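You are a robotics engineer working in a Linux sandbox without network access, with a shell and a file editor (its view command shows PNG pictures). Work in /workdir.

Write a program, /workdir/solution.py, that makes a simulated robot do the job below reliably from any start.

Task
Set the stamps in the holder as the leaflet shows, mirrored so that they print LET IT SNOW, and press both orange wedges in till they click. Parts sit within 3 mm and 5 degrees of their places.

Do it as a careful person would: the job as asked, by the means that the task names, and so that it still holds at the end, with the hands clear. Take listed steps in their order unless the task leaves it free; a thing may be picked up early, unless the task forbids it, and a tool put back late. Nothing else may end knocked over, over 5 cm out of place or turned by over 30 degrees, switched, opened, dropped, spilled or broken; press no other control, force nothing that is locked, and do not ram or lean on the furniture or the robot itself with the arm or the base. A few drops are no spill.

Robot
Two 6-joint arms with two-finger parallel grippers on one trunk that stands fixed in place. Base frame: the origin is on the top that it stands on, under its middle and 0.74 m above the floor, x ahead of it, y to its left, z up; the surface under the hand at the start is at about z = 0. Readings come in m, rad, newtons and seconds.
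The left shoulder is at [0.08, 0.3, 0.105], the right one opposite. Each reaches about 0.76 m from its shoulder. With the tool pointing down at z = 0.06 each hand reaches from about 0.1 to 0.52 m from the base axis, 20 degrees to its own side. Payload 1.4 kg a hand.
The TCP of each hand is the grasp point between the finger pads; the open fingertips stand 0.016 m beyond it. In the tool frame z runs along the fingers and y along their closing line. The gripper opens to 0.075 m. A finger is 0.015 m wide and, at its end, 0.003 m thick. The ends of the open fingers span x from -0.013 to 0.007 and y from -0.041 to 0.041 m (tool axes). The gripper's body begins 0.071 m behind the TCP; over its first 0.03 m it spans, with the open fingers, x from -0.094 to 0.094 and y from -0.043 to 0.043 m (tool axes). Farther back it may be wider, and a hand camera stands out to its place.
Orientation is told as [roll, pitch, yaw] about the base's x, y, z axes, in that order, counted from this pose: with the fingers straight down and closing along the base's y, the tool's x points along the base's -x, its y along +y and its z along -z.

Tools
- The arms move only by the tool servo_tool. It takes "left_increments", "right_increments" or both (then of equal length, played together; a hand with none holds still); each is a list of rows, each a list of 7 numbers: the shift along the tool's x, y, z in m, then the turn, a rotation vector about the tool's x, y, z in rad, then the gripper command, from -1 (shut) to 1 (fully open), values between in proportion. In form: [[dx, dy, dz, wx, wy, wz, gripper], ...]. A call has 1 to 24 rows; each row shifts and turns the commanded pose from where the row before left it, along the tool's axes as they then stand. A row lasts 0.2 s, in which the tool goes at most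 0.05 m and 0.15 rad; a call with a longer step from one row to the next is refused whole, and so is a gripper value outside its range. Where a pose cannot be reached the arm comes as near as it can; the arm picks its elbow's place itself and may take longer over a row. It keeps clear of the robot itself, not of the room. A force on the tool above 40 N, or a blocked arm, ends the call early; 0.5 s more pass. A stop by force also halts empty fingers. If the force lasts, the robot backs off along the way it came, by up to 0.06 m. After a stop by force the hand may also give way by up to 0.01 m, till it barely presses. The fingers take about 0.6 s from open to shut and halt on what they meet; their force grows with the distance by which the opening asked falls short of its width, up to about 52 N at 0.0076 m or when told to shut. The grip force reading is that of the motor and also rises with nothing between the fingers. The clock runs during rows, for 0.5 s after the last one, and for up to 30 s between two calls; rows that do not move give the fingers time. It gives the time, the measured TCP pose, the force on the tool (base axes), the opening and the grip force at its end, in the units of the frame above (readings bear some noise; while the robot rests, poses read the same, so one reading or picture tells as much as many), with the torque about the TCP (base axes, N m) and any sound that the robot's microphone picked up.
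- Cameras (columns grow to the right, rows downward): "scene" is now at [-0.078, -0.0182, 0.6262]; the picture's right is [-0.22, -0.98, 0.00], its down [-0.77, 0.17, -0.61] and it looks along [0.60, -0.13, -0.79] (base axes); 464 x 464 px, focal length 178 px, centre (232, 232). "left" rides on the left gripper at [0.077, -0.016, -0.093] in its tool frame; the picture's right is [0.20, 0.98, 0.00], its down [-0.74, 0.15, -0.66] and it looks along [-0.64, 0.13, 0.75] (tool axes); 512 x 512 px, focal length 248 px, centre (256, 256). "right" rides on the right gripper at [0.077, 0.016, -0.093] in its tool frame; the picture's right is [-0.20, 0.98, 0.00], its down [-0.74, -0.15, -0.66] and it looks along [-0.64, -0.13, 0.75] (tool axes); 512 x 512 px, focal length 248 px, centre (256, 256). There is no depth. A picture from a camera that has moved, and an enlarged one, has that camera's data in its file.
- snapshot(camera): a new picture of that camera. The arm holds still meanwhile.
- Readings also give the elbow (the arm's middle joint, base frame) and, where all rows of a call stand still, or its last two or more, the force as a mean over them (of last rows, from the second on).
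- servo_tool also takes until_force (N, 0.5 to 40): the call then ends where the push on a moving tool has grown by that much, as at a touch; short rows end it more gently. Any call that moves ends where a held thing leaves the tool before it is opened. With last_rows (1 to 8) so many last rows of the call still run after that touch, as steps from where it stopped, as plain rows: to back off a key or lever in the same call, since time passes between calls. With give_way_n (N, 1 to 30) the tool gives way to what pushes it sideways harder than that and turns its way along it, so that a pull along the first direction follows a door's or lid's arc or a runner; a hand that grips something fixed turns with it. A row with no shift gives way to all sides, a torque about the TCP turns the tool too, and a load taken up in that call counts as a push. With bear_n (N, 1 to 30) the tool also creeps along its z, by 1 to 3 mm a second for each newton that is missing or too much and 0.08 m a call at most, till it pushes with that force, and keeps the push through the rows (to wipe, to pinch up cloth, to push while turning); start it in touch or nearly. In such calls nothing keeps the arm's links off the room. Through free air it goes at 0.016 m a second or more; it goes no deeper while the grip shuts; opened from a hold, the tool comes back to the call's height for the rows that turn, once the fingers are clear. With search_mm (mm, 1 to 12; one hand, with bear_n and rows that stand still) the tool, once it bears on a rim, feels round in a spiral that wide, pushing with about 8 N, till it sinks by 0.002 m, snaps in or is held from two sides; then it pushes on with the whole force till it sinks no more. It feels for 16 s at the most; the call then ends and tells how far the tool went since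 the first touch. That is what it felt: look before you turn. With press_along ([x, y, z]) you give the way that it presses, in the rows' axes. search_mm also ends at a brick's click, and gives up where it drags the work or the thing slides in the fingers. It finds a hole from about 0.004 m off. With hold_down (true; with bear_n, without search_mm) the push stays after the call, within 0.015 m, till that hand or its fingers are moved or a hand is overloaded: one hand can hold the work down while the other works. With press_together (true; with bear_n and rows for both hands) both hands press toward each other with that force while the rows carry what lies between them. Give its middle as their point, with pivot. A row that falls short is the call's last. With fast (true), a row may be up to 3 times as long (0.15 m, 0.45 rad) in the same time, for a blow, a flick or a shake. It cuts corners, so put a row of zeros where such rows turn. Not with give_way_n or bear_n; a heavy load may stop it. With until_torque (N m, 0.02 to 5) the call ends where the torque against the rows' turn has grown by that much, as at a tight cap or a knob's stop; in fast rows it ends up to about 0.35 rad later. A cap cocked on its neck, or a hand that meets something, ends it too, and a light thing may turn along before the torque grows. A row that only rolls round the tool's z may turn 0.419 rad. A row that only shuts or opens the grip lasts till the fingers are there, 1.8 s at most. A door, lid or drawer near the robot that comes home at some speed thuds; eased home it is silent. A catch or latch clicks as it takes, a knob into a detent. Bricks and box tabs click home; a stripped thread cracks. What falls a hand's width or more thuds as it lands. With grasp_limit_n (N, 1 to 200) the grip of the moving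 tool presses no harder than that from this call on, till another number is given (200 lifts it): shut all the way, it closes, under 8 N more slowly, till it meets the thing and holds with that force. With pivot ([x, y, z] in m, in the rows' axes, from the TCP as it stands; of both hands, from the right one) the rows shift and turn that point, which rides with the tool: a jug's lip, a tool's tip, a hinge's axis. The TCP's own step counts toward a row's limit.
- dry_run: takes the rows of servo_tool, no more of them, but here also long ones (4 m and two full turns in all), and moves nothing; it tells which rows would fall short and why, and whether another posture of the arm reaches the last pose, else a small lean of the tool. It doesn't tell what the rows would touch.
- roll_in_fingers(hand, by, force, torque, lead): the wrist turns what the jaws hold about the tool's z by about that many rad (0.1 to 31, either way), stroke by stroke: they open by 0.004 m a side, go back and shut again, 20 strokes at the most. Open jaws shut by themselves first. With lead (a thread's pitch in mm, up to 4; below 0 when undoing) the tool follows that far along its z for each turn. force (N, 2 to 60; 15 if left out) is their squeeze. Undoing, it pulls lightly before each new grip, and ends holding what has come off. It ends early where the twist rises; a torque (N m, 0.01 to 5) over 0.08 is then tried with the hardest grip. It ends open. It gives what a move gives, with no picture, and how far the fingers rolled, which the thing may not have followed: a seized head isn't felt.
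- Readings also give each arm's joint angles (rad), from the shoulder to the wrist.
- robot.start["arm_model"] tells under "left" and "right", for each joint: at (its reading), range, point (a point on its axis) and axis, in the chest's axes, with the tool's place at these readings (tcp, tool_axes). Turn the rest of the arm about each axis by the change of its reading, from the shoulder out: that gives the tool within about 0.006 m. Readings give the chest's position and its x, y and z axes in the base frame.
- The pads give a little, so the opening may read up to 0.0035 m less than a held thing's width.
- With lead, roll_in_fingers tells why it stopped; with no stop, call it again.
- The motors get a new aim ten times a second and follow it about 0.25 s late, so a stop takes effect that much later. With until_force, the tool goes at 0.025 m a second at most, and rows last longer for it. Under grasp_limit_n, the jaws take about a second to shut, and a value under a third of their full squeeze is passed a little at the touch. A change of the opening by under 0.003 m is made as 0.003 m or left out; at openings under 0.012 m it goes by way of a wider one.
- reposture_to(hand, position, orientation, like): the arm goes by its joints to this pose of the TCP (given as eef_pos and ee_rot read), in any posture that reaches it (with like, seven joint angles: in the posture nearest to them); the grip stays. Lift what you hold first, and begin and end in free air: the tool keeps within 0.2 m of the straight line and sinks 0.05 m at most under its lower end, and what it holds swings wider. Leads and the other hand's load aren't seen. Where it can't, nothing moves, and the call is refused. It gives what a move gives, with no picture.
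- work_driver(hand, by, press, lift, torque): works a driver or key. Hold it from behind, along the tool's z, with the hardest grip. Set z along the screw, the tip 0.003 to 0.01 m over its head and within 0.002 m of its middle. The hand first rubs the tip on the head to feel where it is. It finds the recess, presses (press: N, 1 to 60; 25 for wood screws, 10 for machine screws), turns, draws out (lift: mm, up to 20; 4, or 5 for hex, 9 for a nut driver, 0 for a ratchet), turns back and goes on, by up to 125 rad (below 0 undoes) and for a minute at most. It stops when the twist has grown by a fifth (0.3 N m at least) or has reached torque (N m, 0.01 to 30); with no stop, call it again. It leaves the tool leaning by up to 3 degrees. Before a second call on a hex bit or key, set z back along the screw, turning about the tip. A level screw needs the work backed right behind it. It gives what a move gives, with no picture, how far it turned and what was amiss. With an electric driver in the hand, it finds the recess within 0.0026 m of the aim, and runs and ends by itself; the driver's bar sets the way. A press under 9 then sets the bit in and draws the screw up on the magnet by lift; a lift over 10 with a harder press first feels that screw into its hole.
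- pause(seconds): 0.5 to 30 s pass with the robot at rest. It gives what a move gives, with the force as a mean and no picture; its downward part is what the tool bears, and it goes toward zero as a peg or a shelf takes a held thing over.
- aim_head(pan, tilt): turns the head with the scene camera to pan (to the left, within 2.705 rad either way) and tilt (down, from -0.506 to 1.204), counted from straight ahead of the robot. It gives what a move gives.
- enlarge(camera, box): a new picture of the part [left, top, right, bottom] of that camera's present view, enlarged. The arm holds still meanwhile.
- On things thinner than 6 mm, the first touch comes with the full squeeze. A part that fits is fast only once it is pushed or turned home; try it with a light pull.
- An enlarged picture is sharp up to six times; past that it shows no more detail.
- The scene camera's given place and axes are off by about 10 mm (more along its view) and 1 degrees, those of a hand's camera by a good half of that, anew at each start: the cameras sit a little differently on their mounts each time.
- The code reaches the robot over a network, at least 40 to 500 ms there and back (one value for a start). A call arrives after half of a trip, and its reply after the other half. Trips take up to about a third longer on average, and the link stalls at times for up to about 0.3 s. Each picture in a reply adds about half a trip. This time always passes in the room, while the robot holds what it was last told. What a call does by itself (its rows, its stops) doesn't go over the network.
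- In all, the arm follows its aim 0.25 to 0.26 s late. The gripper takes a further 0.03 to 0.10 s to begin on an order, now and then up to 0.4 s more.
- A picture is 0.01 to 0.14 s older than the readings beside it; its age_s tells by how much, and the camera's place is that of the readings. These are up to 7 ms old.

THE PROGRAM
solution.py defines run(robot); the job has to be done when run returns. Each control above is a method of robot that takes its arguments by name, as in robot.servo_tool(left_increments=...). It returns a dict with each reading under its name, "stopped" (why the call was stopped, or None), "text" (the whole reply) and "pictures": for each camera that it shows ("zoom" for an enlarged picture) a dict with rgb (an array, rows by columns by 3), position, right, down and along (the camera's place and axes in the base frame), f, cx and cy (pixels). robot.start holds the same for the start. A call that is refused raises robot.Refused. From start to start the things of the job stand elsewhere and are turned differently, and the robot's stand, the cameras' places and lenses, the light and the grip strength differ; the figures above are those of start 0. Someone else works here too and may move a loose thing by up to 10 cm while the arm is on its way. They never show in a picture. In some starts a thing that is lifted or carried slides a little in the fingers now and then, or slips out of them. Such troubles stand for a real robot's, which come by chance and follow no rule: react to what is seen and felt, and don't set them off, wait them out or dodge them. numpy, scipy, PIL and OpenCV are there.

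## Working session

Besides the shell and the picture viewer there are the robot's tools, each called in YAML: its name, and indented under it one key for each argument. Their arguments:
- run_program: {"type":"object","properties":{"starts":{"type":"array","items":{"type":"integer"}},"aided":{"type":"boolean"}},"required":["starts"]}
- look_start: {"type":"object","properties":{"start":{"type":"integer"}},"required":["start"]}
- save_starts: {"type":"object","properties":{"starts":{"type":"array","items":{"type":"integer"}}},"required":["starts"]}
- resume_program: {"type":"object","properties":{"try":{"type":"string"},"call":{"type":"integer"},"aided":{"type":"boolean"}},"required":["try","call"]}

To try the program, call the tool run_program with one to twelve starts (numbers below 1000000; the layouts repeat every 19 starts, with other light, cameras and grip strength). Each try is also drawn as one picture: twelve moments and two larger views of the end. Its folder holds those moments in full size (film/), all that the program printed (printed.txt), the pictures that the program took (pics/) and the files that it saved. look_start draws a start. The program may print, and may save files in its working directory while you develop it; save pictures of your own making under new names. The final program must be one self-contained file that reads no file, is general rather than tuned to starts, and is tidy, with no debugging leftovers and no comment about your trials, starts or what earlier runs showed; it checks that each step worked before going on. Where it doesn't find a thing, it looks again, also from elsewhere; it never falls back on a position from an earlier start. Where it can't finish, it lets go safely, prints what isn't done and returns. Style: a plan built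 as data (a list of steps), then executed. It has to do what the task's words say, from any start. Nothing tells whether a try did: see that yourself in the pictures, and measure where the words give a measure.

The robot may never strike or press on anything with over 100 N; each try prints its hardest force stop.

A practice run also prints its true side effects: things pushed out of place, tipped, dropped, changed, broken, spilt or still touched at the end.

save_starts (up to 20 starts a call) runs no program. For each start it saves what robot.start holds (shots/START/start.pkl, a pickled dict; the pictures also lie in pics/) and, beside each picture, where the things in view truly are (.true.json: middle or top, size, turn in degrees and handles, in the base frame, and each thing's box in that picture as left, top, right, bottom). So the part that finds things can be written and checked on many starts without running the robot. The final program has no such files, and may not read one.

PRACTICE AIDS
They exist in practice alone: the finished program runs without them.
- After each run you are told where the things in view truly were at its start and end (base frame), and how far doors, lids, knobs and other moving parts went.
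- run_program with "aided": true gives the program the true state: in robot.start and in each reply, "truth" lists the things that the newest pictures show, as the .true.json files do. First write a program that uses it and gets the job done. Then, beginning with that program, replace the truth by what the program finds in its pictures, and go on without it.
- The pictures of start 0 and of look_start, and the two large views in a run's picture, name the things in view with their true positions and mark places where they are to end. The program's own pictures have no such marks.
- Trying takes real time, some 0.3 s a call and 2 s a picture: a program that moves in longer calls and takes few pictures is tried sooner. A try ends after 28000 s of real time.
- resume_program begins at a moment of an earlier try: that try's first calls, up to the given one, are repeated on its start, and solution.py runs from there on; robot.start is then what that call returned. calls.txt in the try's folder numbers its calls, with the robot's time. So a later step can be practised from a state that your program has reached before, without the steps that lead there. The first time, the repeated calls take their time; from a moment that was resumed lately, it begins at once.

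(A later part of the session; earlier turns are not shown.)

```bash
cd /workdir && cat src/b_vision.py
```

```text
# ---------------------------------------------------------------------------- shapes of the kit

class Solid:
    """A convex part, given by rectangular sections (half x, half y, z) in mm."""

    SPACING, FEWEST = 1.5 * MM, (42, 20)

    def __init__(self, sections, rests, relief=0.0):
        self.corners = np.vstack([rectangle(*section) for section in sections]) * MM
        self.rests, self.top = rests, self.corners[:, Z].max()
        hull = ConvexHull(self.corners)
        samples = []
        for i, others in enumerate(hull.neighbors):
            for j in others[others > i]:
                normals = hull.equations[[i, j], :3]
                if normals[0] @ normals[1] < 0.999:
                    a, b = self.corners[np.intersect1d(hull.simplices[i], hull.simplices[j])]
                    for point in polyline([a, b], self.SPACING)[1:-1]:
                        samples.append([point, unit(b - a), *normals])
        self.points, self.along, *self.normals = np.moveaxis(np.array(samples), 1, 0)
        top = self.corners[-4:] * [0.9, 0.9, 1] + [0, 0, relief]
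        self.envelope = np.vstack([self.corners, top])

    def edges(self, view, pose):
        """The outline, and the creases within it, as the view shows them."""
        sight = carry(np.linalg.inv(pose), at(view.place)[None]) - self.points
        first, second = ((normal * unit(sight)).sum(1) for normal in self.normals)
        outward = np.where((first > second)[:, None], self.normals[1], self.normals[0])
        bare = ~view.conceals(carry(pose, self.points + 0.6 * MM * outward))
        outline, crease = bare & (first * second < 0), bare & (np.minimum(first, second) > 0.15)
        return [(self.points[outline], self.along[outline], outward[outline], view.warmth, False),
                (self.points[crease], self.along[crease], outward[crease], view.light, True)]

    def rest_height(self, pose):
        """How high the middle stands over the lowest corner."""
        return -(pose[..., Z, :3] @ self.envelope.T).min(-1)


class Rim:
    """The outer edge of the holder's top."""

    SPACING, FEWEST = 3 * MM, (20,)

    def __init__(self):
        corners = rectangle(*HOLDER_HALF)
        sides = [(polyline([a, b], self.SPACING)[1:-1], unit(b - a))
                 for a, b in zip(corners, np.roll(corners, -1, 0))]
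        self.points = np.vstack([points for points, _ in sides])
        self.along = np.vstack([0 * points + along for points, along in sides])

    def edges(self, view, pose):
        points = carry(pose, self.points)
        open_to_view = (view.sample(view.hidden, points) < 0.1) & view.within(view.pixels(points), 4)
        along = self.along[open_to_view]
        return [(self.points[open_to_view], along, np.cross(along, [0, 0, 1]), view.metal, False)]


def spun(poses, count, span=2 * np.pi):
    return (turn(Z, np.arange(count) * span / count)[:, None] @ np.array(poses)).reshape(-1, 4, 4)


STAMP_SOLID = Solid(
    [(10.5, 10.5, -12), (12, 12, -10.5), (12, 12, 10.9), (10.9, 10.9, 12)],
    np.vstack([spun(FACES[:1], 9, np.pi / 2),
               spun([turn(X, 22 * DEG), turn(X, 25 * DEG) @ turn(Z, 45 * DEG), turn(X, 42 * DEG)], 24)]),
    RELIEF)
WEDGE_SOLID = Solid(
    [(10.65, 5.25, -11.7), (12, 9.15, -3.7), (12, 9.15, 10.6), (10.9, 8.05, 11.7)],
    np.vstack([spun(FACES[[1, 3]], 30), spun(FACES[[0, 5]], 15, np.pi)]))
RIM = Rim()
SHAKES = twist(np.random.default_rng(0).normal(size=(60, 6)) * np.repeat([2.5 * MM, 22 * DEG], 3))

# The raised faces as seen from above, in mm to the right and toward the back: half width and pen strokes.
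ROUND = vectors(np.cos(np.arange(25) * np.pi / 12), np.sin(np.arange(25) * np.pi / 12))
GLYPHS = {
    "L": (6.5, [[(4.7, 9), (4.7, -7.3), (-7, -7.3)]]),
    "E": (6.7, [[(-7, 7.3), (4.9, 7.3), (4.9, -7.3), (-7, -7.3)], [(4.9, 0.2), (-4.5, 0.2)]]),
    "T": (7.7, [[(-8, 7.3), (8, 7.3)], [(0, 7.3), (0, -9)]]),
    "I": (2.0, [[(0, 9), (0, -9)]]),
    "N": (7.4, [[(-5.8, 9), (-5.8, -9), (5.8, 9), (5.8, -9)]]),
    "W": (10.4, [[(-8.8, 9), (-4.6, -9), (0, 9), (4.6, -9), (8.8, 9)]]),
    "O": (9.0, [ROUND * (6.7, 7.5)]),
    "S": (8.0, [[(-4.9, 5.6), (-4.1, 6.8), (-2.2, 7.6), (0.2, 7.7), (3, 7.2), (4.8, 5.6), (5, 3.6), (3.6, 1.7),
                 (0.2, 0.5), (-3.4, -0.5), (-5.4, -2.3), (-5.6, -4.4), (-4.2, -6.6), (-1.4, -7.5),
                 (1.8, -7.4), (4.5, -6.3), (5.4, -4.9)]]),
    "*": (11.0, [[tip, -tip] for tip in 8.4 * ROUND[0:12:4]] + [4.4 * ROUND]),
}
NAMES = list(GLYPHS)
REVERSIBLE = ("I", "N", "O", "*", WEDGE)
GLYPH_CELL = 0.5 * MM


def glyph_picture(half_width, strokes):
    """A glyph over the stamp's x (rows) and y (columns)."""
    cells = (np.arange(44) - 21.5) * GLYPH_CELL / MM
    back, left = grid(cells, cells).T
    pen = (1.83, 1.48)
    line = np.vstack([polyline(stroke, 0.2) for stroke in strokes])
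    distance = cKDTree(line / pen).query(vectors(-left, back) / pen)[0]
    inside = np.minimum.reduce([(1 - distance) * 1.65, half_width - abs(left), 8.9 - abs(back)])
    return np.clip(0.5 + inside / 0.7, 0, 1).reshape(44, 44).astype(np.float32)


GLYPH_PICTURES = {name: glyph_picture(*glyph) for name, glyph in GLYPHS.items()}


# ---------------------------------------------------------------------------- pictures

def white_balance(pictures):
    """Gains that give the board its known green."""
    pixels = np.vstack([cv2.blur(picture["rgb"], (3, 3)).reshape(-1, 3) for picture in pictures]) + 1.0
    red, green, blue = np.log(pixels).T
    board = (green - red > 0.3) & (green - blue > 0.1) & (red - blue > -0.7) & (pixels[:, 1] > 35)
    if board.sum() < 300:
        return None
    return np.float32([np.exp(np.median((green - red)[board]) - 0.54), 1,
                       np.exp(np.median((green - blue)[board]) - 0.15)])


class View:
    """A picture, its camera's pose and what its colours tell."""

    def __init__(self, picture, place, gains):
        self.place, self.focal = place, picture["f"]
        self.centre = np.array([picture["cx"], picture["cy"]], float)
        self.size = np.array(picture["rgb"].shape[1::-1])
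        sharp, soft = (cv2.GaussianBlur(picture["rgb"] * gains, (0, 0), blur) for blur in (0.7, 1.5))
        rgb = np.where(soft.max(2, keepdims=True) < 45, soft, sharp)
        red, green, blue = cv2.split(np.log(rgb + 8))
        self.light = np.log(sharp.mean(2) + 8)
        self.green = (green - red > 0.2) & (green - blue > 0.05) & (red - blue > -0.6)
        self.teal = (red - blue < -0.5) & (green - blue < 0.08)
        self.warm = (red - blue > 0.08 + 4 / (rgb[..., 0] + 8)) & (green - red < 0.12)
        self.dark = (rgb.max(2) < 50) & (green - red < 0.15) & ~self.warm
        self.orange = (green - blue > 0.26) & (red - green > 0.27)
        self.wood = self.warm & (red - green < 0.22)
        self.red_ink = np.clip((red - green - 0.25) / 0.3, 0, 1) * (green - blue < 0.3)
        self.teal_ink = np.clip((blue - red - 0.05) / 0.4, 0, 1)
        self.parts = self.fill_parts()
        inner = cv2.erode(self.parts, disc(2)) > 0
        self.warmth = np.where(inner, 1, np.clip(red - blue, -0.25, 0.22) / 0.22).astype(np.float32)
        self.metal = np.sqrt(sharp[..., 0] / 25)
        self.veil, self.hidden = (cv2.dilate(cv2.morphologyEx(mask, cv2.MORPH_OPEN, disc(2)), disc(2))
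                                  for mask in (np.uint8(self.dark & ~inner), self.dark | self.parts))
        self.holder = None

    def fill_parts(self):
        """Wood, red and orange, together with the labels and snowflakes that they enclose."""
        warm = cv2.morphologyEx(np.uint8(self.warm), cv2.MORPH_CLOSE, disc(2))
        between = cv2.morphologyEx(warm, cv2.MORPH_CLOSE, disc(2 + self.focal / 80))
        spans = 0 * warm
        for outline in outlines(warm | between & self.teal):
            cv2.fillConvexPoly(spans, cv2.convexHull(outline), 1)
        gaps = cv2.connectedComponents(spans & ~warm, connectivity=4)[1]
        flakes = np.bincount(gaps.ravel(), self.teal.ravel()) > 0.12 * np.bincount(gaps.ravel())
        solid = warm | spans & flakes[gaps]
        filled = cv2.drawContours(0 * warm, outlines(solid), -1, 1, cv2.FILLED)
        return cv2.morphologyEx(filled & (solid | ~self.green), cv2.MORPH_OPEN, disc(1))

    def pixels(self, points):
        local = (points - at(self.place)) @ self.place[:3, :3]
        return self.centre + self.focal * local[..., :2] / np.maximum(local[..., 2:], 1e-4)

    def scale(self, point):
        """Pixels per metre at a point."""
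        return self.focal / np.maximum((point - at(self.place)) @ self.place[:3, Z], 0.02)

    def point_at(self, pixels, height):
        """Where the rays through these pixels reach a height."""
        ray = vectors(*np.moveaxis((pixels - self.centre) / self.focal, -1, 0), 1) @ self.place[:3, :3].T
        return at(self.place) + ray * ((height - self.place[Z, 3]) / np.minimum(ray[..., Z:], -1e-3))

    def within(self, pixels, margin=0):
        return ((pixels > margin) & (pixels < self.size - margin)).all(-1)

    def conceals(self, points):
        """Which points are veiled by fingers or set parts, or lie behind the holder's top."""
        veiled = self.sample(self.veil, points) > 0.5
        if self.holder is None:
            return veiled
        x, y, _ = abs(carry(np.linalg.inv(self.holder), self.point_at(self.pixels(points), HOLDER_TOP))).T
        slot = (abs(x - SLOT_X[0]) < SLOT_HALF[X]) & (y < SLOT_HALF[Y])
        return veiled | (points[:, Z] < HOLDER_TOP) & (x < HOLDER_HALF[X]) & (y < HOLDER_HALF[Y]) & ~slot

    def shows_well(self, points):
        """Whether these points are all in the picture, and neither far off nor seen at a graze."""
        sight = at(self.place) - points.mean(0)
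        return self.within(self.pixels(points), 3).all() and sight[Z] > 1.3 * sight @ sight

    @staticmethod
    def read(image, pixels):
        if not pixels.size:
            return np.zeros(pixels.shape[:-1], np.float32)
        where = np.float32(np.clip(pixels, -9, 9999) - 0.5).reshape(len(pixels), -1, 2)
        return cv2.remap(np.asarray(image, np.float32), where, None, cv2.INTER_LINEAR).reshape(pixels.shape[:-1])

    def sample(self, image, points):
        return self.read(image, self.pixels(points))

    def flatten(self, image, frame, shape, cell):
        """The image as it lies on a frame's plane, with x down the rows and y along them."""
        xs, ys = ((np.arange(n) - (n - 1) / 2) * cell for n in shape)
        return self.sample(image, carry(frame, grid(xs, ys, [0])).reshape(*shape, 3))

    def cover(self, points):
        """A mask of the outline round some points."""
        outline = cv2.convexHull(np.int32(np.clip(self.pixels(points), -9999, 9999)))
        return cv2.fillConvexPoly(np.zeros(self.size[::-1], np.uint8), outline, 1)

    def trace(self, pose, points, along, outward, image, either_way, reach):
        """Find edges near a shape's points: the pixel, the normal there and whether each is distinct."""
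        here = self.pixels(carry(pose, points))
        tangent = unit(self.pixels(carry(pose, points + 1e-4 * along)) - here)
        normal = tangent[:, ::-1] * [1, -1]
        normal *= np.sign(((self.pixels(carry(pose, points + 1e-4 * outward)) - here) * normal).sum(1))[:, None]
        blur = max(0.7, reach / 8)
        steps = np.arange(-reach - 3 * blur, reach + 3 * blur, blur / 2)
        across = here[:, None] + steps[:, None] * normal[:, None]
        profile = sum(self.read(image, across + k * tangent[:, None]) for k in (-1, 0, 1)) / 3
        fall = -5 * gaussian_filter1d(profile, 2, axis=1, order=1)
        fall = 2 * abs(fall) if either_way else fall
        peak = (fall >= np.roll(fall, 1, 1)) & (fall > np.roll(fall, -1, 1)) & (abs(steps) < reach)
        best = (np.minimum(fall, 1) * peak * (1 - 0.4 * abs(steps) / reach)).argmax(1).clip(1, len(steps) - 2)
        rows = np.arange(len(best))
        before, top, after = (fall[rows, best + k] for k in (-1, 0, 1))
        offset = steps[best] + blur / 4 * np.clip((before - after) / np.minimum(before - 2 * top + after, -1e-6), -1, 1)
        found = here + offset[:, None] * normal
        return found, normal, peak[rows, best] & (top > 0.15) & self.within(found, 4)

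    def fit(self, shape, start, spread, reaches, axes=None):
        """Draw a shape onto the edges in the picture.

        spread: how far it may shift along and turn about the axes.  reaches: how far each round
        looks for the edges.  Returns the pose and, for each kind of edge, the share that fits.
        """
        frame = moved_to(np.eye(4) if axes is None else axes, at(start))
        own, scale, change = np.linalg.inv(frame) @ start, self.scale(at(start)), np.eye(4)
        prior = np.diag(np.asarray(spread, float) ** -2)
        for reach in reaches:
            pose = frame @ change @ own
            groups = shape.edges(self, pose)
            traced = [(group[0], *self.trace(pose, *group, max(reach * scale, 1.8))) for group in groups]
            points, found, normal, good = (np.concatenate(column) for column in zip(*traced))
            sizes = [len(group[0]) for group in groups]
            kinds = np.repeat(np.arange(len(groups)), sizes)
            weight = good * np.where(kinds == 0, 1, 0.5 * (reach < 1.2 * MM)) * shape.SPACING / STAMP_SIDE
            facing = unit(np.c_[normal, -((found - self.centre) * normal).sum(1) / self.focal])
            facing = facing @ self.place[:3, :3].T @ frame[:3, :3]
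            eye = carry(np.linalg.inv(frame), at(self.place)[None])
            tolerance = max(reach / 3, 0.35 / scale)
            for _ in range(4):
                now = carry(change @ own, points)
                miss = ((eye - now) * facing).sum(1)
                slope = np.c_[facing, np.cross(now, facing)]
                pull = slope.T * weight / (1 + (miss / tolerance) ** 2) ** 2 / (tolerance / 2) ** 2
                change = twist(np.linalg.solve(pull @ slope + prior,
                                               pull @ miss - prior @ step_between(np.eye(4), change))) @ change
        fits = good * np.exp(-0.5 * (miss / tolerance) ** 2)
        return frame @ change @ own, np.bincount(kinds, fits, len(groups)) / np.maximum(sizes, shape.FEWEST)

    def grey_block(self, height):
        """Where, at this height, the holder's outline sets grey apart from green best, and how well."""
        cell, shape, frame = 4 * MM, (190, 380), shift(0.3, 0, height)
        plan = self.flatten(np.where(self.green, -1, np.where(self.hidden > 0, 0, 1)), frame, shape, cell)
        cells = grid(*[(np.arange(67) - 33) * cell] * 2, [0])
        options = []
        for yaw in turn(Z, np.arange(-90, 90, 4) * DEG):
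            beyond = (abs(carry(yaw.T, cells)[:, :2]) - HOLDER_HALF).max(1).reshape(67, 67)
            inside, around = beyond < 0, (beyond > 0) & (beyond < 18 * MM)
            score = cv2.filter2D(plan, -1, inside / inside.sum() - around / around.sum())
            where = (np.unravel_index(score.argmax(), shape) - (np.array(shape) - 1) / 2) * cell
            options.append((score.max(), frame @ shift(*where, 0) @ yaw))
        return top_of(options)

    def find_holder(self, least):
        """The holder's pose, with either long side at the back, if at least this share of its rim fits."""
        best = (least, None)
        for nearer in (0, 25 * MM, -25 * MM):
            score, rough = self.grey_block(HOLDER_TOP + nearer)
            if score > 0.9:
                pose, (share,) = self.fit(RIM, rough, np.repeat([20 * MM, 4 * DEG], 3),
                                          np.array([12, 8, 5, 3, 1.5, 0.8, 0.8]) * MM)
                dbg("find_holder", nearer, score, "rim share", share)
                best = top_of([best, (share, pose)])
            if best[0] > 0.93:
                break
        return best[1]

    def fit_holder(self, guess):
        """The holder's pose if it is near the guess, and the share of its rim that fits."""
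        pose, (share,) = self.fit(RIM, guess, np.repeat([3 * MM, 0.4 * DEG], 3), np.array([6, 3, 1.5, 0.8, 0.8]) * MM)
        return pose, share

    def blobs(self, mask):
        """Where patches of the mask lie that are about as large as a part, or a few."""
        _, _, stats, middles = cv2.connectedComponentsWithStats(mask)
        points = self.point_at(middles[1:] + 0.5, 20 * MM)
        share = stats[1:, cv2.CC_STAT_AREA] / (self.scale(points) * STAMP_SIDE) ** 2
        return points[(share > 0.35) & (share < 10)]

    def outline_matches(self, mask, solid, point):
        """For each way of resting, where near the point the solid's outline fits the mask best, and how well."""
        cell, span, half = 1.25 * MM, 36, 22
        sight = unit(point - at(self.place))
        first = unit(np.cross(sight, self.place[:3, Y]))
        frame = shift(point)
        frame[:3, :3] = np.array([first, np.cross(sight, first), sight]).T
        plan = self.flatten(mask, frame, (2 * span + 1,) * 2, cell)
        distance = norm(point - at(self.place))
        corners = carry(solid.rests, solid.corners) @ frame[:3, :3]
        corners = corners[..., 1::-1] * distance / (distance + corners[..., 2:]) / cell + half
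        scores, places = [], []
        for outline in corners:
            inside = np.zeros((2 * half + 1,) * 2, np.uint8)
            cv2.fillConvexPoly(inside, cv2.convexHull(np.int32(outline * 16)), 1, shift=4)
            around = cv2.dilate(inside, disc(2)) - inside
            inside = cv2.erode(inside, None)
            weights = np.float32(inside / inside.sum() * 2 - around / around.sum())
            _, score, _, (column, row) = cv2.minMaxLoc(cv2.matchTemplate(plan, weights, cv2.TM_CCORR))
            scores.append(score)
            places.append([row + half - span, column + half - span, 0])
        return np.array(scores), carry(frame, np.array(places) * cell)

    def find_part(self, mask, point, grounds, hints):
        """The part that explains the mask near a point best: its solid, how well it fits and its pose.

        From afar, the ground tells its distance better than its size does.
        """
        patch = self.cover(point + STAMP_SOLID.corners * 1.3) & mask
        orange = (patch & self.orange).sum() > (patch & self.wood).sum()
        solid = WEDGE_SOLID if orange else STAMP_SOLID
        own = mask & (cv2.dilate(np.uint8(self.orange), disc(2)) if orange else
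                      1 - cv2.morphologyEx(np.uint8(self.orange), cv2.MORPH_OPEN, disc(3)))
        own = np.float32(np.where(own, 1, 0.5 * self.veil))
        known = [part.pose for part in hints if part.solid is solid and norm(at(part.pose) - point) < 20 * MM]
        fits = [(score + 0.08, pose) for score, pose in (self.fit_part(own, solid, start) for start in known)]
        for ground in [*grounds, max(grounds) + 10 * MM, min(grounds) - 8 * MM]:
            middle = self.point_at(self.pixels(point), ground + STAMP_SIDE / 2)
            fits += [self.fit_part(own, solid, *start) for start in self.likely_poses(own, solid, middle, ground)]
            if top_of(fits)[0] > 1:
                break
        for shake in SHAKES:
            score, pose = top_of(fits)
            if 0.4 < score < 1:
                fits.append(self.fit_part(own, solid, pose @ shake))
        score, pose = top_of(fits)
        if len(grounds) == 1 and norm(at(pose) - at(self.place)) > 0.2:
            pose = moved_to(pose, self.point_at(self.pixels(at(pose)), grounds[0] + solid.rest_height(pose)))
        return solid, score, pose

    def likely_poses(self, mask, solid, point, ground):
        """Poses on the ground whose outlines suit the mask, each with how far it may lean."""
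        scores, places = self.outline_matches(mask, solid, point)
        flat = abs(solid.rests[:, Z, :3]).max(1) > 0.999
        ranked = np.argsort(-scores - 0.04 * flat)
        best_flat = ranked[flat[ranked]][0]
        likely, faces = (12, FACES[:1]) if solid is WEDGE_SOLID else (4, FACES)
        trials = [(i, solid.rests[i], 15 * DEG) for i in dict.fromkeys([*ranked[:likely], best_flat])]
        trials += [(best_flat, solid.rests[best_flat] @ face, 1 * DEG) for face in faces]
        return [(moved_to(rest, self.point_at(self.pixels(places[i]), ground + solid.rest_height(rest))), lean)
                for i, rest, lean in trials]

    def fit_part(self, mask, solid, start, lean=15 * DEG):
        """How well a solid fits near a pose, and where; one that is nearly level is taken to be so."""
        pose, shares = self.fit(solid, start, [8 * MM] * 3 + [lean, lean, 15 * DEG], np.array([4, 2.5, 1.5, 1, 1]) * MM)
        flat = apart(pose, level(pose))[1] < 7 * DEG
        if flat:
            pose, shares = self.fit(solid, level(pose), [4 * MM] * 3 + [1 * DEG, 1 * DEG, 9 * DEG], [MM, MM])
            pose = level(pose)
        unfilled = 1 - self.sample(mask, carry(pose, 0.8 * solid.points)).mean()
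        return shares[0] + 0.3 * shares[1] - 0.1 * (not flat) - 0.4 * unfilled, pose

    def find_held(self, solid, expected, tool, sideways):
        """The pose of a part between the fingers, where it may have sunk, slid or swung; else the expected one."""
        across = unit(np.cross(at(expected) - at(self.place), tool[:3, Y]))
        slides = np.vstack([np.outer([0, 4, 8], [0, 0, -1]), np.outer([4, -4, 8, -8], across)]) * MM
        spread = [2.5 * MM, sideways, 2.5 * MM, 0.3 * DEG, 4 * DEG, 0.3 * DEG]
        best = (0.55, expected)
        for slide, pitch in itertools.product(slides, [0, -12 * DEG, 12 * DEG]):
            start = moved_to(tool @ turn(Y, pitch) @ np.linalg.inv(tool) @ expected, at(expected) + slide)
            pose, (outline, creases) = self.fit(solid, start, spread, np.array([3, 2, 1.5, 1, 1]) * MM, tool)
            if outline + 0.5 * creases > best[0] + 0.1:
                best = (outline + 0.5 * creases, pose)
            if best[0] > 0.9:
                break
        dbg("  held", best[0])
        return best[1]

    def read_face(self, face, shape=(52, 52)):
        """How like each glyph, at each quarter turn, the relief on a face is."""
        red, teal = (np.minimum.reduce([self.flatten(ink, face @ shift(0, 0, height), shape, GLYPH_CELL)
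                                        for height in (0.2 * RELIEF, 0.6 * RELIEF, RELIEF)])
                     for ink in (self.red_ink, self.teal_ink))
        return np.array([[likeness(np.rot90(teal if name == "*" else red, -quarters), name).max()
                          for name in NAMES] for quarters in range(4)])

    def shows_seated(self, name, pose):
        """Whether the part with this name is seen at this pose, give or take some millimetres along the row."""
        if name != WEDGE:
            match = self.read_face(pose @ shift(0, 0, STAMP_SOLID.top), (52, 58))
            dbg("  seated", name, match[:, NAMES.index(name)], match.max())
            return match[0, NAMES.index(name)] > max(0.72, match.max() - 0.025)
        crown = self.cover(carry(pose, rectangle(8 * MM, 5 * MM, WEDGE_SOLID.top))) > 0
        around = self.cover(carry(pose, 1.7 * WEDGE_SOLID.corners)) > 0
        for across in (-np.ptp(SLOT_X), 0, np.ptp(SLOT_X)):
            around &= self.cover(carry(pose @ shift(across, 0, 0), 1.25 * WEDGE_SOLID.corners)) == 0
        dbg("  seated wedge", (self.orange & crown).sum() / crown.sum(), (self.orange & around).sum() / crown.sum())
        return (self.orange & crown).sum() > 0.8 * crown.sum() > 4 * (self.orange & around).sum()


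def ways_round(name):
    """The turns about the upright axis that leave a part looking the same."""
    return HALF_TURNS[:1 + (name in REVERSIBLE)]


def likeness(ink, name):
    """For each place of a glyph within the ink, their overlap from 0 to 1."""
    ink, glyph = np.ascontiguousarray(ink, np.float32), GLYPH_PICTURES[name]
    total = cv2.matchTemplate(ink ** 2, np.ones_like(glyph), cv2.TM_CCORR)
    return 2 * cv2.matchTemplate(ink, glyph, cv2.TM_CCORR) / (total + (glyph ** 2).sum())


class Part:
    """A stamp or wedge: where it lies, and what has been read on each face of its body."""

    def __init__(self, solid, pose):
        self.solid, self.body, self.spin = solid, pose, np.eye(4)
        self.name = WEDGE if solid is WEDGE_SOLID else None
        self.match, self.sight = np.zeros((6, 4, len(NAMES))), np.zeros(6)
        self.looks, self.seat = [], None

    @property
    def pose(self):
        return self.body @ self.spin

    def put(self, pose):
        self.body = pose @ self.spin.T

    def saw(self, view, pose):
        if self.solid is WEDGE_SOLID:
            self.body = nearest(pose @ HALF_TURNS, self.body)
            return
        body = nearest(pose @ CUBE_TURNS, self.body)
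        distance, angle = apart(body, self.body)
        if distance > 12 * MM or angle > 25 * DEG:
            self.sight[:] = self.match[:] = 0
        self.body = body
        faces = body @ FACES @ shift(0, 0, STAMP_SIDE / 2)
        facing = (unit(at(view.place) - at(faces)) * faces[:, :3, Z]).sum(1)
        for i in np.flatnonzero(facing > np.maximum(0.7 * self.sight, 0.36)):
            self.match[i], self.sight[i] = view.read_face(faces[i]), facing[i]
        face, quarters, glyph = np.unravel_index(self.match.argmax(), self.match.shape)
        second, first = np.sort(self.match.max((0, 1)))[-2:]
        if first > max(0.72, second + 0.04):
            self.name = NAMES[glyph]
            self.spin = nearest(CUBE_TURNS[4 * face + quarters] @ ways_round(self.name), self.spin)
        else:
            as_before = FACES[:, :3, Z] @ self.spin[:3, Z]
            self.name, self.spin = None, FACES[np.argmax(self.suspicion() + 0.1 * faces[:, Z, Z] + 0.04 * as_before)]

    def suspicion(self):
        """For each face, how likely it is to bear the relief; below -0.4 it is blank."""
        return 2 * self.match.max((1, 2)) - self.sight

    def forget(self):
        self.name, self.looks = None, []
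        self.sight[:] = self.match[:] = 0
```

```bash
cd /workdir && cat src/c_plan.py
```

```text
# ---------------------------------------------------------------------------- what stands where

class Terrain:
    """A map of how high things stand on the table."""

    CELL, CORNER, SHAPE = 2 * MM, np.array([-0.45, -1.0]), (680, 1000)
    FRAME = shift(*(CORNER + CELL * (np.array(SHAPE) - 1) / 2), 0)

    def __init__(self, heights=0.0):
        self.heights = np.zeros(self.SHAPE, np.float32) + np.float32(heights)

    def add(self, points, height=None):
        """Stand a block on the outline of these points."""
        cells = (points[:, :2] - self.CORNER) / self.CELL
        outline = cv2.convexHull(np.int32(cells[:, ::-1] * 16))
        inside = cv2.fillConvexPoly(np.zeros(self.SHAPE, np.uint8), outline, 1, shift=4) > 0
        self.heights[inside] = np.maximum(self.heights[inside], points[:, Z].max() if height is None else height)

    def widened(self, by, floor=0.0):
        return Terrain(np.maximum(cv2.dilate(self.heights, disc(round(by / self.CELL))), floor))

    def under(self, points):
        cells = np.clip(np.rint((points[..., :2] - self.CORNER) / self.CELL), 0, np.array(self.SHAPE) - 1).astype(int)
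        return self.heights[cells[..., 0], cells[..., 1]]

    def clearance(self, poses, points):
        points = carry(poses, points)
        return (points[..., Z] - self.under(points)).min(-1)


class Table:
    """All that is known of the things on the table."""

    def __init__(self, arms):
        self.arms = arms
        self.ground, self.fixed = Terrain(), Terrain(SHIRT_TOP)
        self.board = self.holder = None
        self.parts, self.rows = [], [[] for _ in ROWS]
        self.leads, self.dead_ends, self.bans = [], [], []

    def lay_out(self, view):
        """Map the board, the leaflet that leans behind it, the shirt and the robot's feet."""
        def patch(mask, height):
            plan = np.uint8(view.flatten(mask, shift(0, 0, height) @ Terrain.FRAME, Terrain.SHAPE, Terrain.CELL) > 0.5)
            plan = cv2.morphologyEx(cv2.morphologyEx(plan, cv2.MORPH_OPEN, disc(3)), cv2.MORPH_CLOSE, disc(8))
            return [outline[:, 0, ::-1] * Terrain.CELL + Terrain.CORNER for outline in outlines(plan)
                    if cv2.contourArea(outline) * Terrain.CELL ** 2 > 0.003]

        greens = [outline for outline in patch(view.green, BOARD_TOP)
                  if norm(outline - at(self.holder)[:2]).min() < 0.3]
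        if not greens:
            raise Trouble("the board is not in sight")
        self.board = cv2.boxPoints(cv2.minAreaRect(np.float32(np.vstack(greens))))
        self.ground = Terrain()
        self.ground.add(self.board, BOARD_TOP)
        xs = Terrain.CORNER[X] + Terrain.CELL * np.arange(Terrain.SHAPE[0])
        leaflet = np.minimum((xs - self.board[:, X].max() - 8 * MM) * LEAFLET_SLOPE, LEAFLET_TOP)
        self.fixed = Terrain(np.maximum(self.ground.heights, leaflet[:, None]))
        shirt = patch(view.teal, 0)
        for height in np.arange(0.01, SHIRT_TOP + MM, 0.02):
            covered = view.flatten(view.teal, shift(0, 0, height - 0.01) @ Terrain.FRAME, Terrain.SHAPE, Terrain.CELL)
            for outline in shirt:
                heap = Terrain()
                heap.add(outline, height + 0.01)
                self.fixed.heights = np.maximum(self.fixed.heights, heap.heights * (cv2.blur(covered, (9, 9)) > 0.3))
        self.fixed.add(0.05 * ROUND, 0.06)
        for arm in self.arms:
            self.fixed.add(arm.base + rectangle(0.036, 0.1)[:, :2], 0.012)

    def terrain(self, without=None):
        """All that stands on the table, but for one part."""
        terrain = Terrain(self.fixed.heights)
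        if self.holder is not None:
            terrain.add(carry(self.holder, rectangle(*HOLDER_HALF)))
        for part in self.parts:
            if part is not without:
                terrain.add(carry(part.pose, part.solid.envelope))
        for lead in self.leads:
            terrain.add(lead + STAMP_SOLID.corners * 1.4)
        return terrain

    def over_holder(self, points):
        return (abs(carry(np.linalg.inv(self.holder), points)[:, :2]) < HOLDER_HALF).all(1)

    def supports(self, point):
        """The heights of what a part near a point may rest on: table, board, holder or the stamps in it."""
        points = cloud(point, 20 * MM)
        on_holder = self.over_holder(points)
        heights = list(np.unique(self.ground.under(points[~on_holder])))
        return heights + [HOLDER_TOP + height for height in (-SLOT_DEPTH, 0, STAMP_SIDE - SLOT_DEPTH) if on_holder.any()]

    def region(self):
        """The least and the greatest x and y at which a part may lie."""
        low, high = self.board.min(0), self.board.max(0)
        return np.array([-0.01, low[Y] - 0.2]), high + [6 * MM, 0.2]

    def loose(self):
        return [part for part in self.parts if part.seat is None]

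    def strays(self):
        """The loose parts that lie on the holder or in a slot."""
        return [part for part in self.loose() if self.over_holder(carry(part.pose, 0.5 * part.solid.corners)).any()]

    def named(self, name):
        return [part for part in self.loose() if part.name == name]

    def complete(self):
        return len(self.parts) >= len(KIT)

    def free_spots(self, part):
        """Places on the board where a part can be put down and gripped again."""
        terrain = self.terrain(part).widened(34 * MM)
        low, high = self.board.min(0) + 30 * MM, self.board.max(0) - 30 * MM
        spots = grid(np.arange(low[X], high[X], 0.035), np.arange(low[Y], high[Y], 0.035), [BOARD_TOP])
        return spots[abs(terrain.under(spots) - BOARD_TOP) < MM]


# ---------------------------------------------------------------------------- grips and routes

HOVER, SKYLINE = 40 * MM, 40 * MM
GRIP = DOWN @ shift(-2 * MM, 0, -17.5 * MM)
CLOSING_AXES = np.array([turn(Z, a * DEG) for a in (90, -90, 0, 180)] + [turn(X, a * DEG) for a in (90, -90)])
GRASPS = (CLOSING_AXES[:, None] @ turn(Y, np.arange(72) * 5 * DEG) @ GRIP).reshape(-1, 4, 4)
ON_THE_FACE = np.repeat([0, 0, 0, 0, 1, 1], 72)
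YAWS, TILTS = np.arange(12) * 30 * DEG, np.arange(-60, 51, 5) * DEG
APPROACHES = (turn(Z, YAWS)[:, None] @ turn(Y, TILTS) @ GRIP).reshape(-1, 4, 4)
RESTS = spun(FACES, len(YAWS))


def nearest_grasp(tools):
    """The index in GRASPS for tool poses in the part's frame."""
    return (tools[..., :3, :3].reshape(*tools.shape[:-2], 9) @ GRASPS[:, :3, :3].reshape(-1, 9).T).argmax(-1)


# For each way of resting on a free spot: the approaches that meet two faces squarely, and their grasps.
REST_APPROACHES = np.array([[(yaw + side) % len(YAWS) * len(TILTS) + tilt
                             for side in range(0, len(YAWS), 3) for tilt in range(len(TILTS))]
                            for yaw in range(len(YAWS)) for _ in FACES])
REST_GRASPS = nearest_grasp(np.linalg.inv(RESTS)[:, None] @ APPROACHES[REST_APPROACHES])


def opening_for(skew):
    """How wide the fingers open for a part that lies askew between them."""
    return OPENING + STAMP_SIDE * (np.cos(skew) + abs(np.sin(skew)) - 1)


def hovering(tool, height=HOVER):
    """The tool drawn back upward, square to its closing line."""
    closing = tool[..., :3, Y]
    return shift(height * unit([0, 0, 1] - closing * closing[..., Z:])) @ tool


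class Reach:
    """Tells how well an arm can take up poses among the things on the table."""

    def __init__(self, table, arm, without=None, opening=OPENING):
        self.arm = arm
        self.bans = [tool for banned, tool in table.bans if banned is arm]
        self.tips, self.bulk = arm.shape(opening)
        self.terrain = table.terrain(without)
        self.snug, self.roomy = self.terrain.widened(4 * MM), self.terrain.widened(6 * MM)

    def cost(self, tools, hover=HOVER):
        """From 0 for an easy pose up to infinity for one that cannot be had."""
        shape, tools = tools.shape[:-2], tools.reshape(-1, 4, 4)
        joints = self.arm.joints_for(np.array([tools, hovering(tools, hover)]))
        slack = self.arm.slack(joints).min(0)
        possible = (slack > 0.03) & (tools[:, Z, Z] < -0.6) & (abs(tools[:, Z, Y]) < 0.55)
        costs, tools = np.full(len(tools), np.inf), tools[possible]
        tips = self.terrain.clearance(tools, self.tips)
        bulk = np.minimum(self.roomy.clearance(tools, self.bulk) / (14 * MM),
                          self.arm.room(joints[:, possible]).min(0) / (22 * MM))
        stretch = np.maximum(self.arm.BEND + 0.6 - joints[:, possible, 2].min(0), 0)
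        costs[possible] = (np.where((tips > 0) & (bulk > 0.15), 0, np.inf) + 0.6 * (1 - tools[:, Z, Z] ** 2)
                           + 1.2 * (self.snug.clearance(tools, self.tips) < 0) + 1.3 * np.clip(1 - bulk, 0, 1)
                           + 6 * np.maximum(0.15 - slack[possible], 0) + 5 * stretch)
        for ban in self.bans if len(tools) else ():
            distance, angle = apart(ban, tools)
            costs[possible] += 2.5 * (distance < 20 * MM) * np.maximum(1 - angle / (30 * DEG), 0)
        return costs.reshape(shape)


class Route:
    """The cheapest chain of grips that gets a part to its seat, by way of free spots where needed."""

    def __init__(self, table, part, seat):
        self.table, self.part, self.seat = table, part, table.holder @ seat
        self.tries = 2
        self.reach = {arm: Reach(table, arm, part) for arm in table.arms}
        self.spots = table.free_spots(part)
        self.awkward = ON_THE_FACE * (0.3 if part.name == WEDGE else 2.0)
        lowest = part.solid.rest_height(FACES).min()
        tools = shift(self.spots + [0, 0, lowest])[:, None] @ APPROACHES
        detour = 0.5 * (norm(self.spots - at(part.pose)) + norm(self.spots - at(self.seat)))
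        picks, self.puts, self.put_tilts, self.holding = {}, {}, {}, {}
        for arm, reach in self.reach.items():
            picks[arm] = reach.cost(tools)
            askew = abs(TILTS[:, None] - TILTS) / (10 * DEG)
            options = picks[arm].reshape(-1, len(YAWS), 1, len(TILTS)) + np.where(askew < 1.6, 0.5 * askew ** 2, np.inf)
            self.puts[arm] = options.min(-1).reshape(picks[arm].shape) + detour[:, None]
            self.put_tilts[arm] = options.argmin(-1).reshape(picks[arm].shape)
            self.holding[arm] = self.setting_costs(arm, GRASPS).min(0)
        upside_down = np.where(RESTS[:, Z, Z] < -0.5, 2, 0)
        for _ in range(4):
            self.resting = 1 + upside_down + np.minimum.reduce(
                [(picks[arm][:, REST_APPROACHES] + np.minimum(self.holding[arm] + self.awkward, 20)[REST_GRASPS]).min(-1)
                 for arm in picks])
            for arm in picks:
                np.minimum.at(self.holding[arm], REST_GRASPS, self.putting_costs(arm).min(0, initial=np.inf))

    def setting_costs(self, arm, grasps):
        """The cost of setting the part straight into its seat with each grasp, either way round."""
        grasps = ways_round(self.part.name)[:, None] @ grasps
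        tips = carry(grasps, self.reach[arm].tips)
        toward_neighbour = np.where(tips[..., Z] < STAMP_SOLID.top + 2 * MM, -tips[..., Y], 0).max(-1)
        fitting = ((abs(grasps[..., X, Y]) > 0.95) & (grasps[..., Z, Z] < -np.cos(28 * DEG))
                   & (toward_neighbour < self.part.solid.corners[:, Y].max()))
        costs, grasps = np.full(fitting.shape, np.inf), grasps[fitting]
        tools = shift(0, 0, 1.5 * MM) @ self.seat @ grasps
        costs[fitting] = self.reach[arm].cost(tools, 30 * MM) + 3 * (1 - grasps[:, Z, Z] ** 2)
        return costs

    def putting_costs(self, arm):
        return self.puts[arm][:, REST_APPROACHES] + self.resting[:, :, None]

    def forgo(self, spot):
        for puts in self.puts.values():
            puts[norm(self.spots - spot) < 60 * MM] += 10

    def first_grip(self):
        """The cost, arm, tool pose and skew of the best grip on the part as it lies; askew only at need."""
        options = []
        for skew in np.array([0, -12, 12, -24, 24, -36, 36]) * DEG:
            tools = swivelled(self.part.pose, skew) @ GRASPS
            for arm in self.reach:
                reach = Reach(self.table, arm, self.part, opening_for(skew))
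                costs = reach.cost(tools) + self.holding[arm] + self.awkward + (2 + abs(skew)) * (skew != 0)
                options.append((costs.min(), arm, tools[costs.argmin()], skew))
        return min(options, key=lambda option: option[0])

    def goal(self, arm, grasp):
        """The part's pose in its seat if it is best set there with this grasp, else None."""
        costs = self.setting_costs(arm, grasp[None])[:, 0]
        if self.tries > 0 and costs.min() < self.stopover(arm, grasp)[0] + 1:
            return self.seat @ ways_round(self.part.name)[costs.argmin()]
        return None

    def stopover(self, arm, grasp):
        """The cost of the best free spot for the part in this grasp, the spot and the tool's turn there."""
        costs = np.where(REST_GRASPS == nearest_grasp(grasp), self.putting_costs(arm), np.inf)
        if not np.isfinite(costs).any():
            return np.inf, None, None
        spot, rest, link = np.unravel_index(costs.argmin(), costs.shape)
        approach = REST_APPROACHES[rest, link]
        approach += self.put_tilts[arm][spot, approach] - approach % len(TILTS)
        return costs.min(), self.spots[spot], APPROACHES[approach]


def lookouts(table, arm, point, distances, margin, rolls=(0,)):
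    """Joint readings from which the hand camera sees a point well, and the camera's poses there."""
    yaw, tilt, roll, distance = grid(np.arange(24) * 15 * DEG, np.arange(-40, 21, 10) * DEG, rolls, distances).T
    aim = carry(arm.eye(), distance[:, None] * unit(np.array([0, -0.33, 1])))
    tools = shift(point) @ turn(Z, yaw) @ turn(Y, tilt) @ turn(X, roll) @ DOWN @ shift(-aim)
    joints = arm.joints_for(tools)
    possible = arm.slack(joints) > 0.08
    joints, tools = joints[possible], tools[possible]
    skyline = table.terrain().widened(margin, SKYLINE)
    clear = (skyline.clearance(tools, np.vstack(arm.shape(OPENING))) > margin) & (arm.room(joints) > 20 * MM)
    screens = table.fixed.widened(14 * MM)
    for post in [np.zeros(2)] + [each.base for each in table.arms]:
        screens.add(post + 0.055 * ROUND, 0.15)
    sights = point + np.linspace(0.15, 1, 25)[:, None, None] * (at(tools @ arm.eye()) - point)
    clear &= (sights[..., Z] > screens.under(sights)).all(0)
    return joints[clear], tools[clear] @ arm.eye()


def path_over(terrain, arm, points, corners, margin):
    """Joint waypoints through the corners, with the arm raised so that the points clear the terrain."""
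    line = polyline(corners, 0.08)
    high = line.copy()
    high[:, 1], high[:, 2] = np.maximum(line[:, 1] - 0.9, -0.9), np.minimum(line[:, 2], 1.9)
    raised = np.linspace(line, high, 30, axis=1)
    clearance = terrain.clearance(arm.tool(raised), points)
    need = (clearance >= np.minimum(margin, clearance.max(1, keepdims=True))).argmax(1)
    need = np.maximum.reduce([need, np.r_[need[1:], 0], np.r_[0, need[:-1]]])
    need = np.minimum(np.maximum.accumulate(need), np.maximum.accumulate(need[::-1])[::-1])
    return np.vstack([raised[np.arange(len(line)), need], line[-1]])


def find_path(terrain, arm, points, start, end, margin):
    """The direct path if it keeps off the robot itself, else the detour that does so best."""
    wanted = np.minimum(arm.room(np.array([start, end])).min() - 2 * MM, 18 * MM)
    best = (-np.inf, None)
    for via in ((start + end) / 2, np.r_[start[0], end[1:]], np.r_[end[0], start[1:]], arm.ready,
                np.r_[0, end[1:]], np.r_[0, start[1:]]):
        path = path_over(terrain, arm, points, [start, via, end], margin)
        best = top_of([best, (arm.room(path).min(), path)])
        if best[0] > wanted:
            break
    return best[1]
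```

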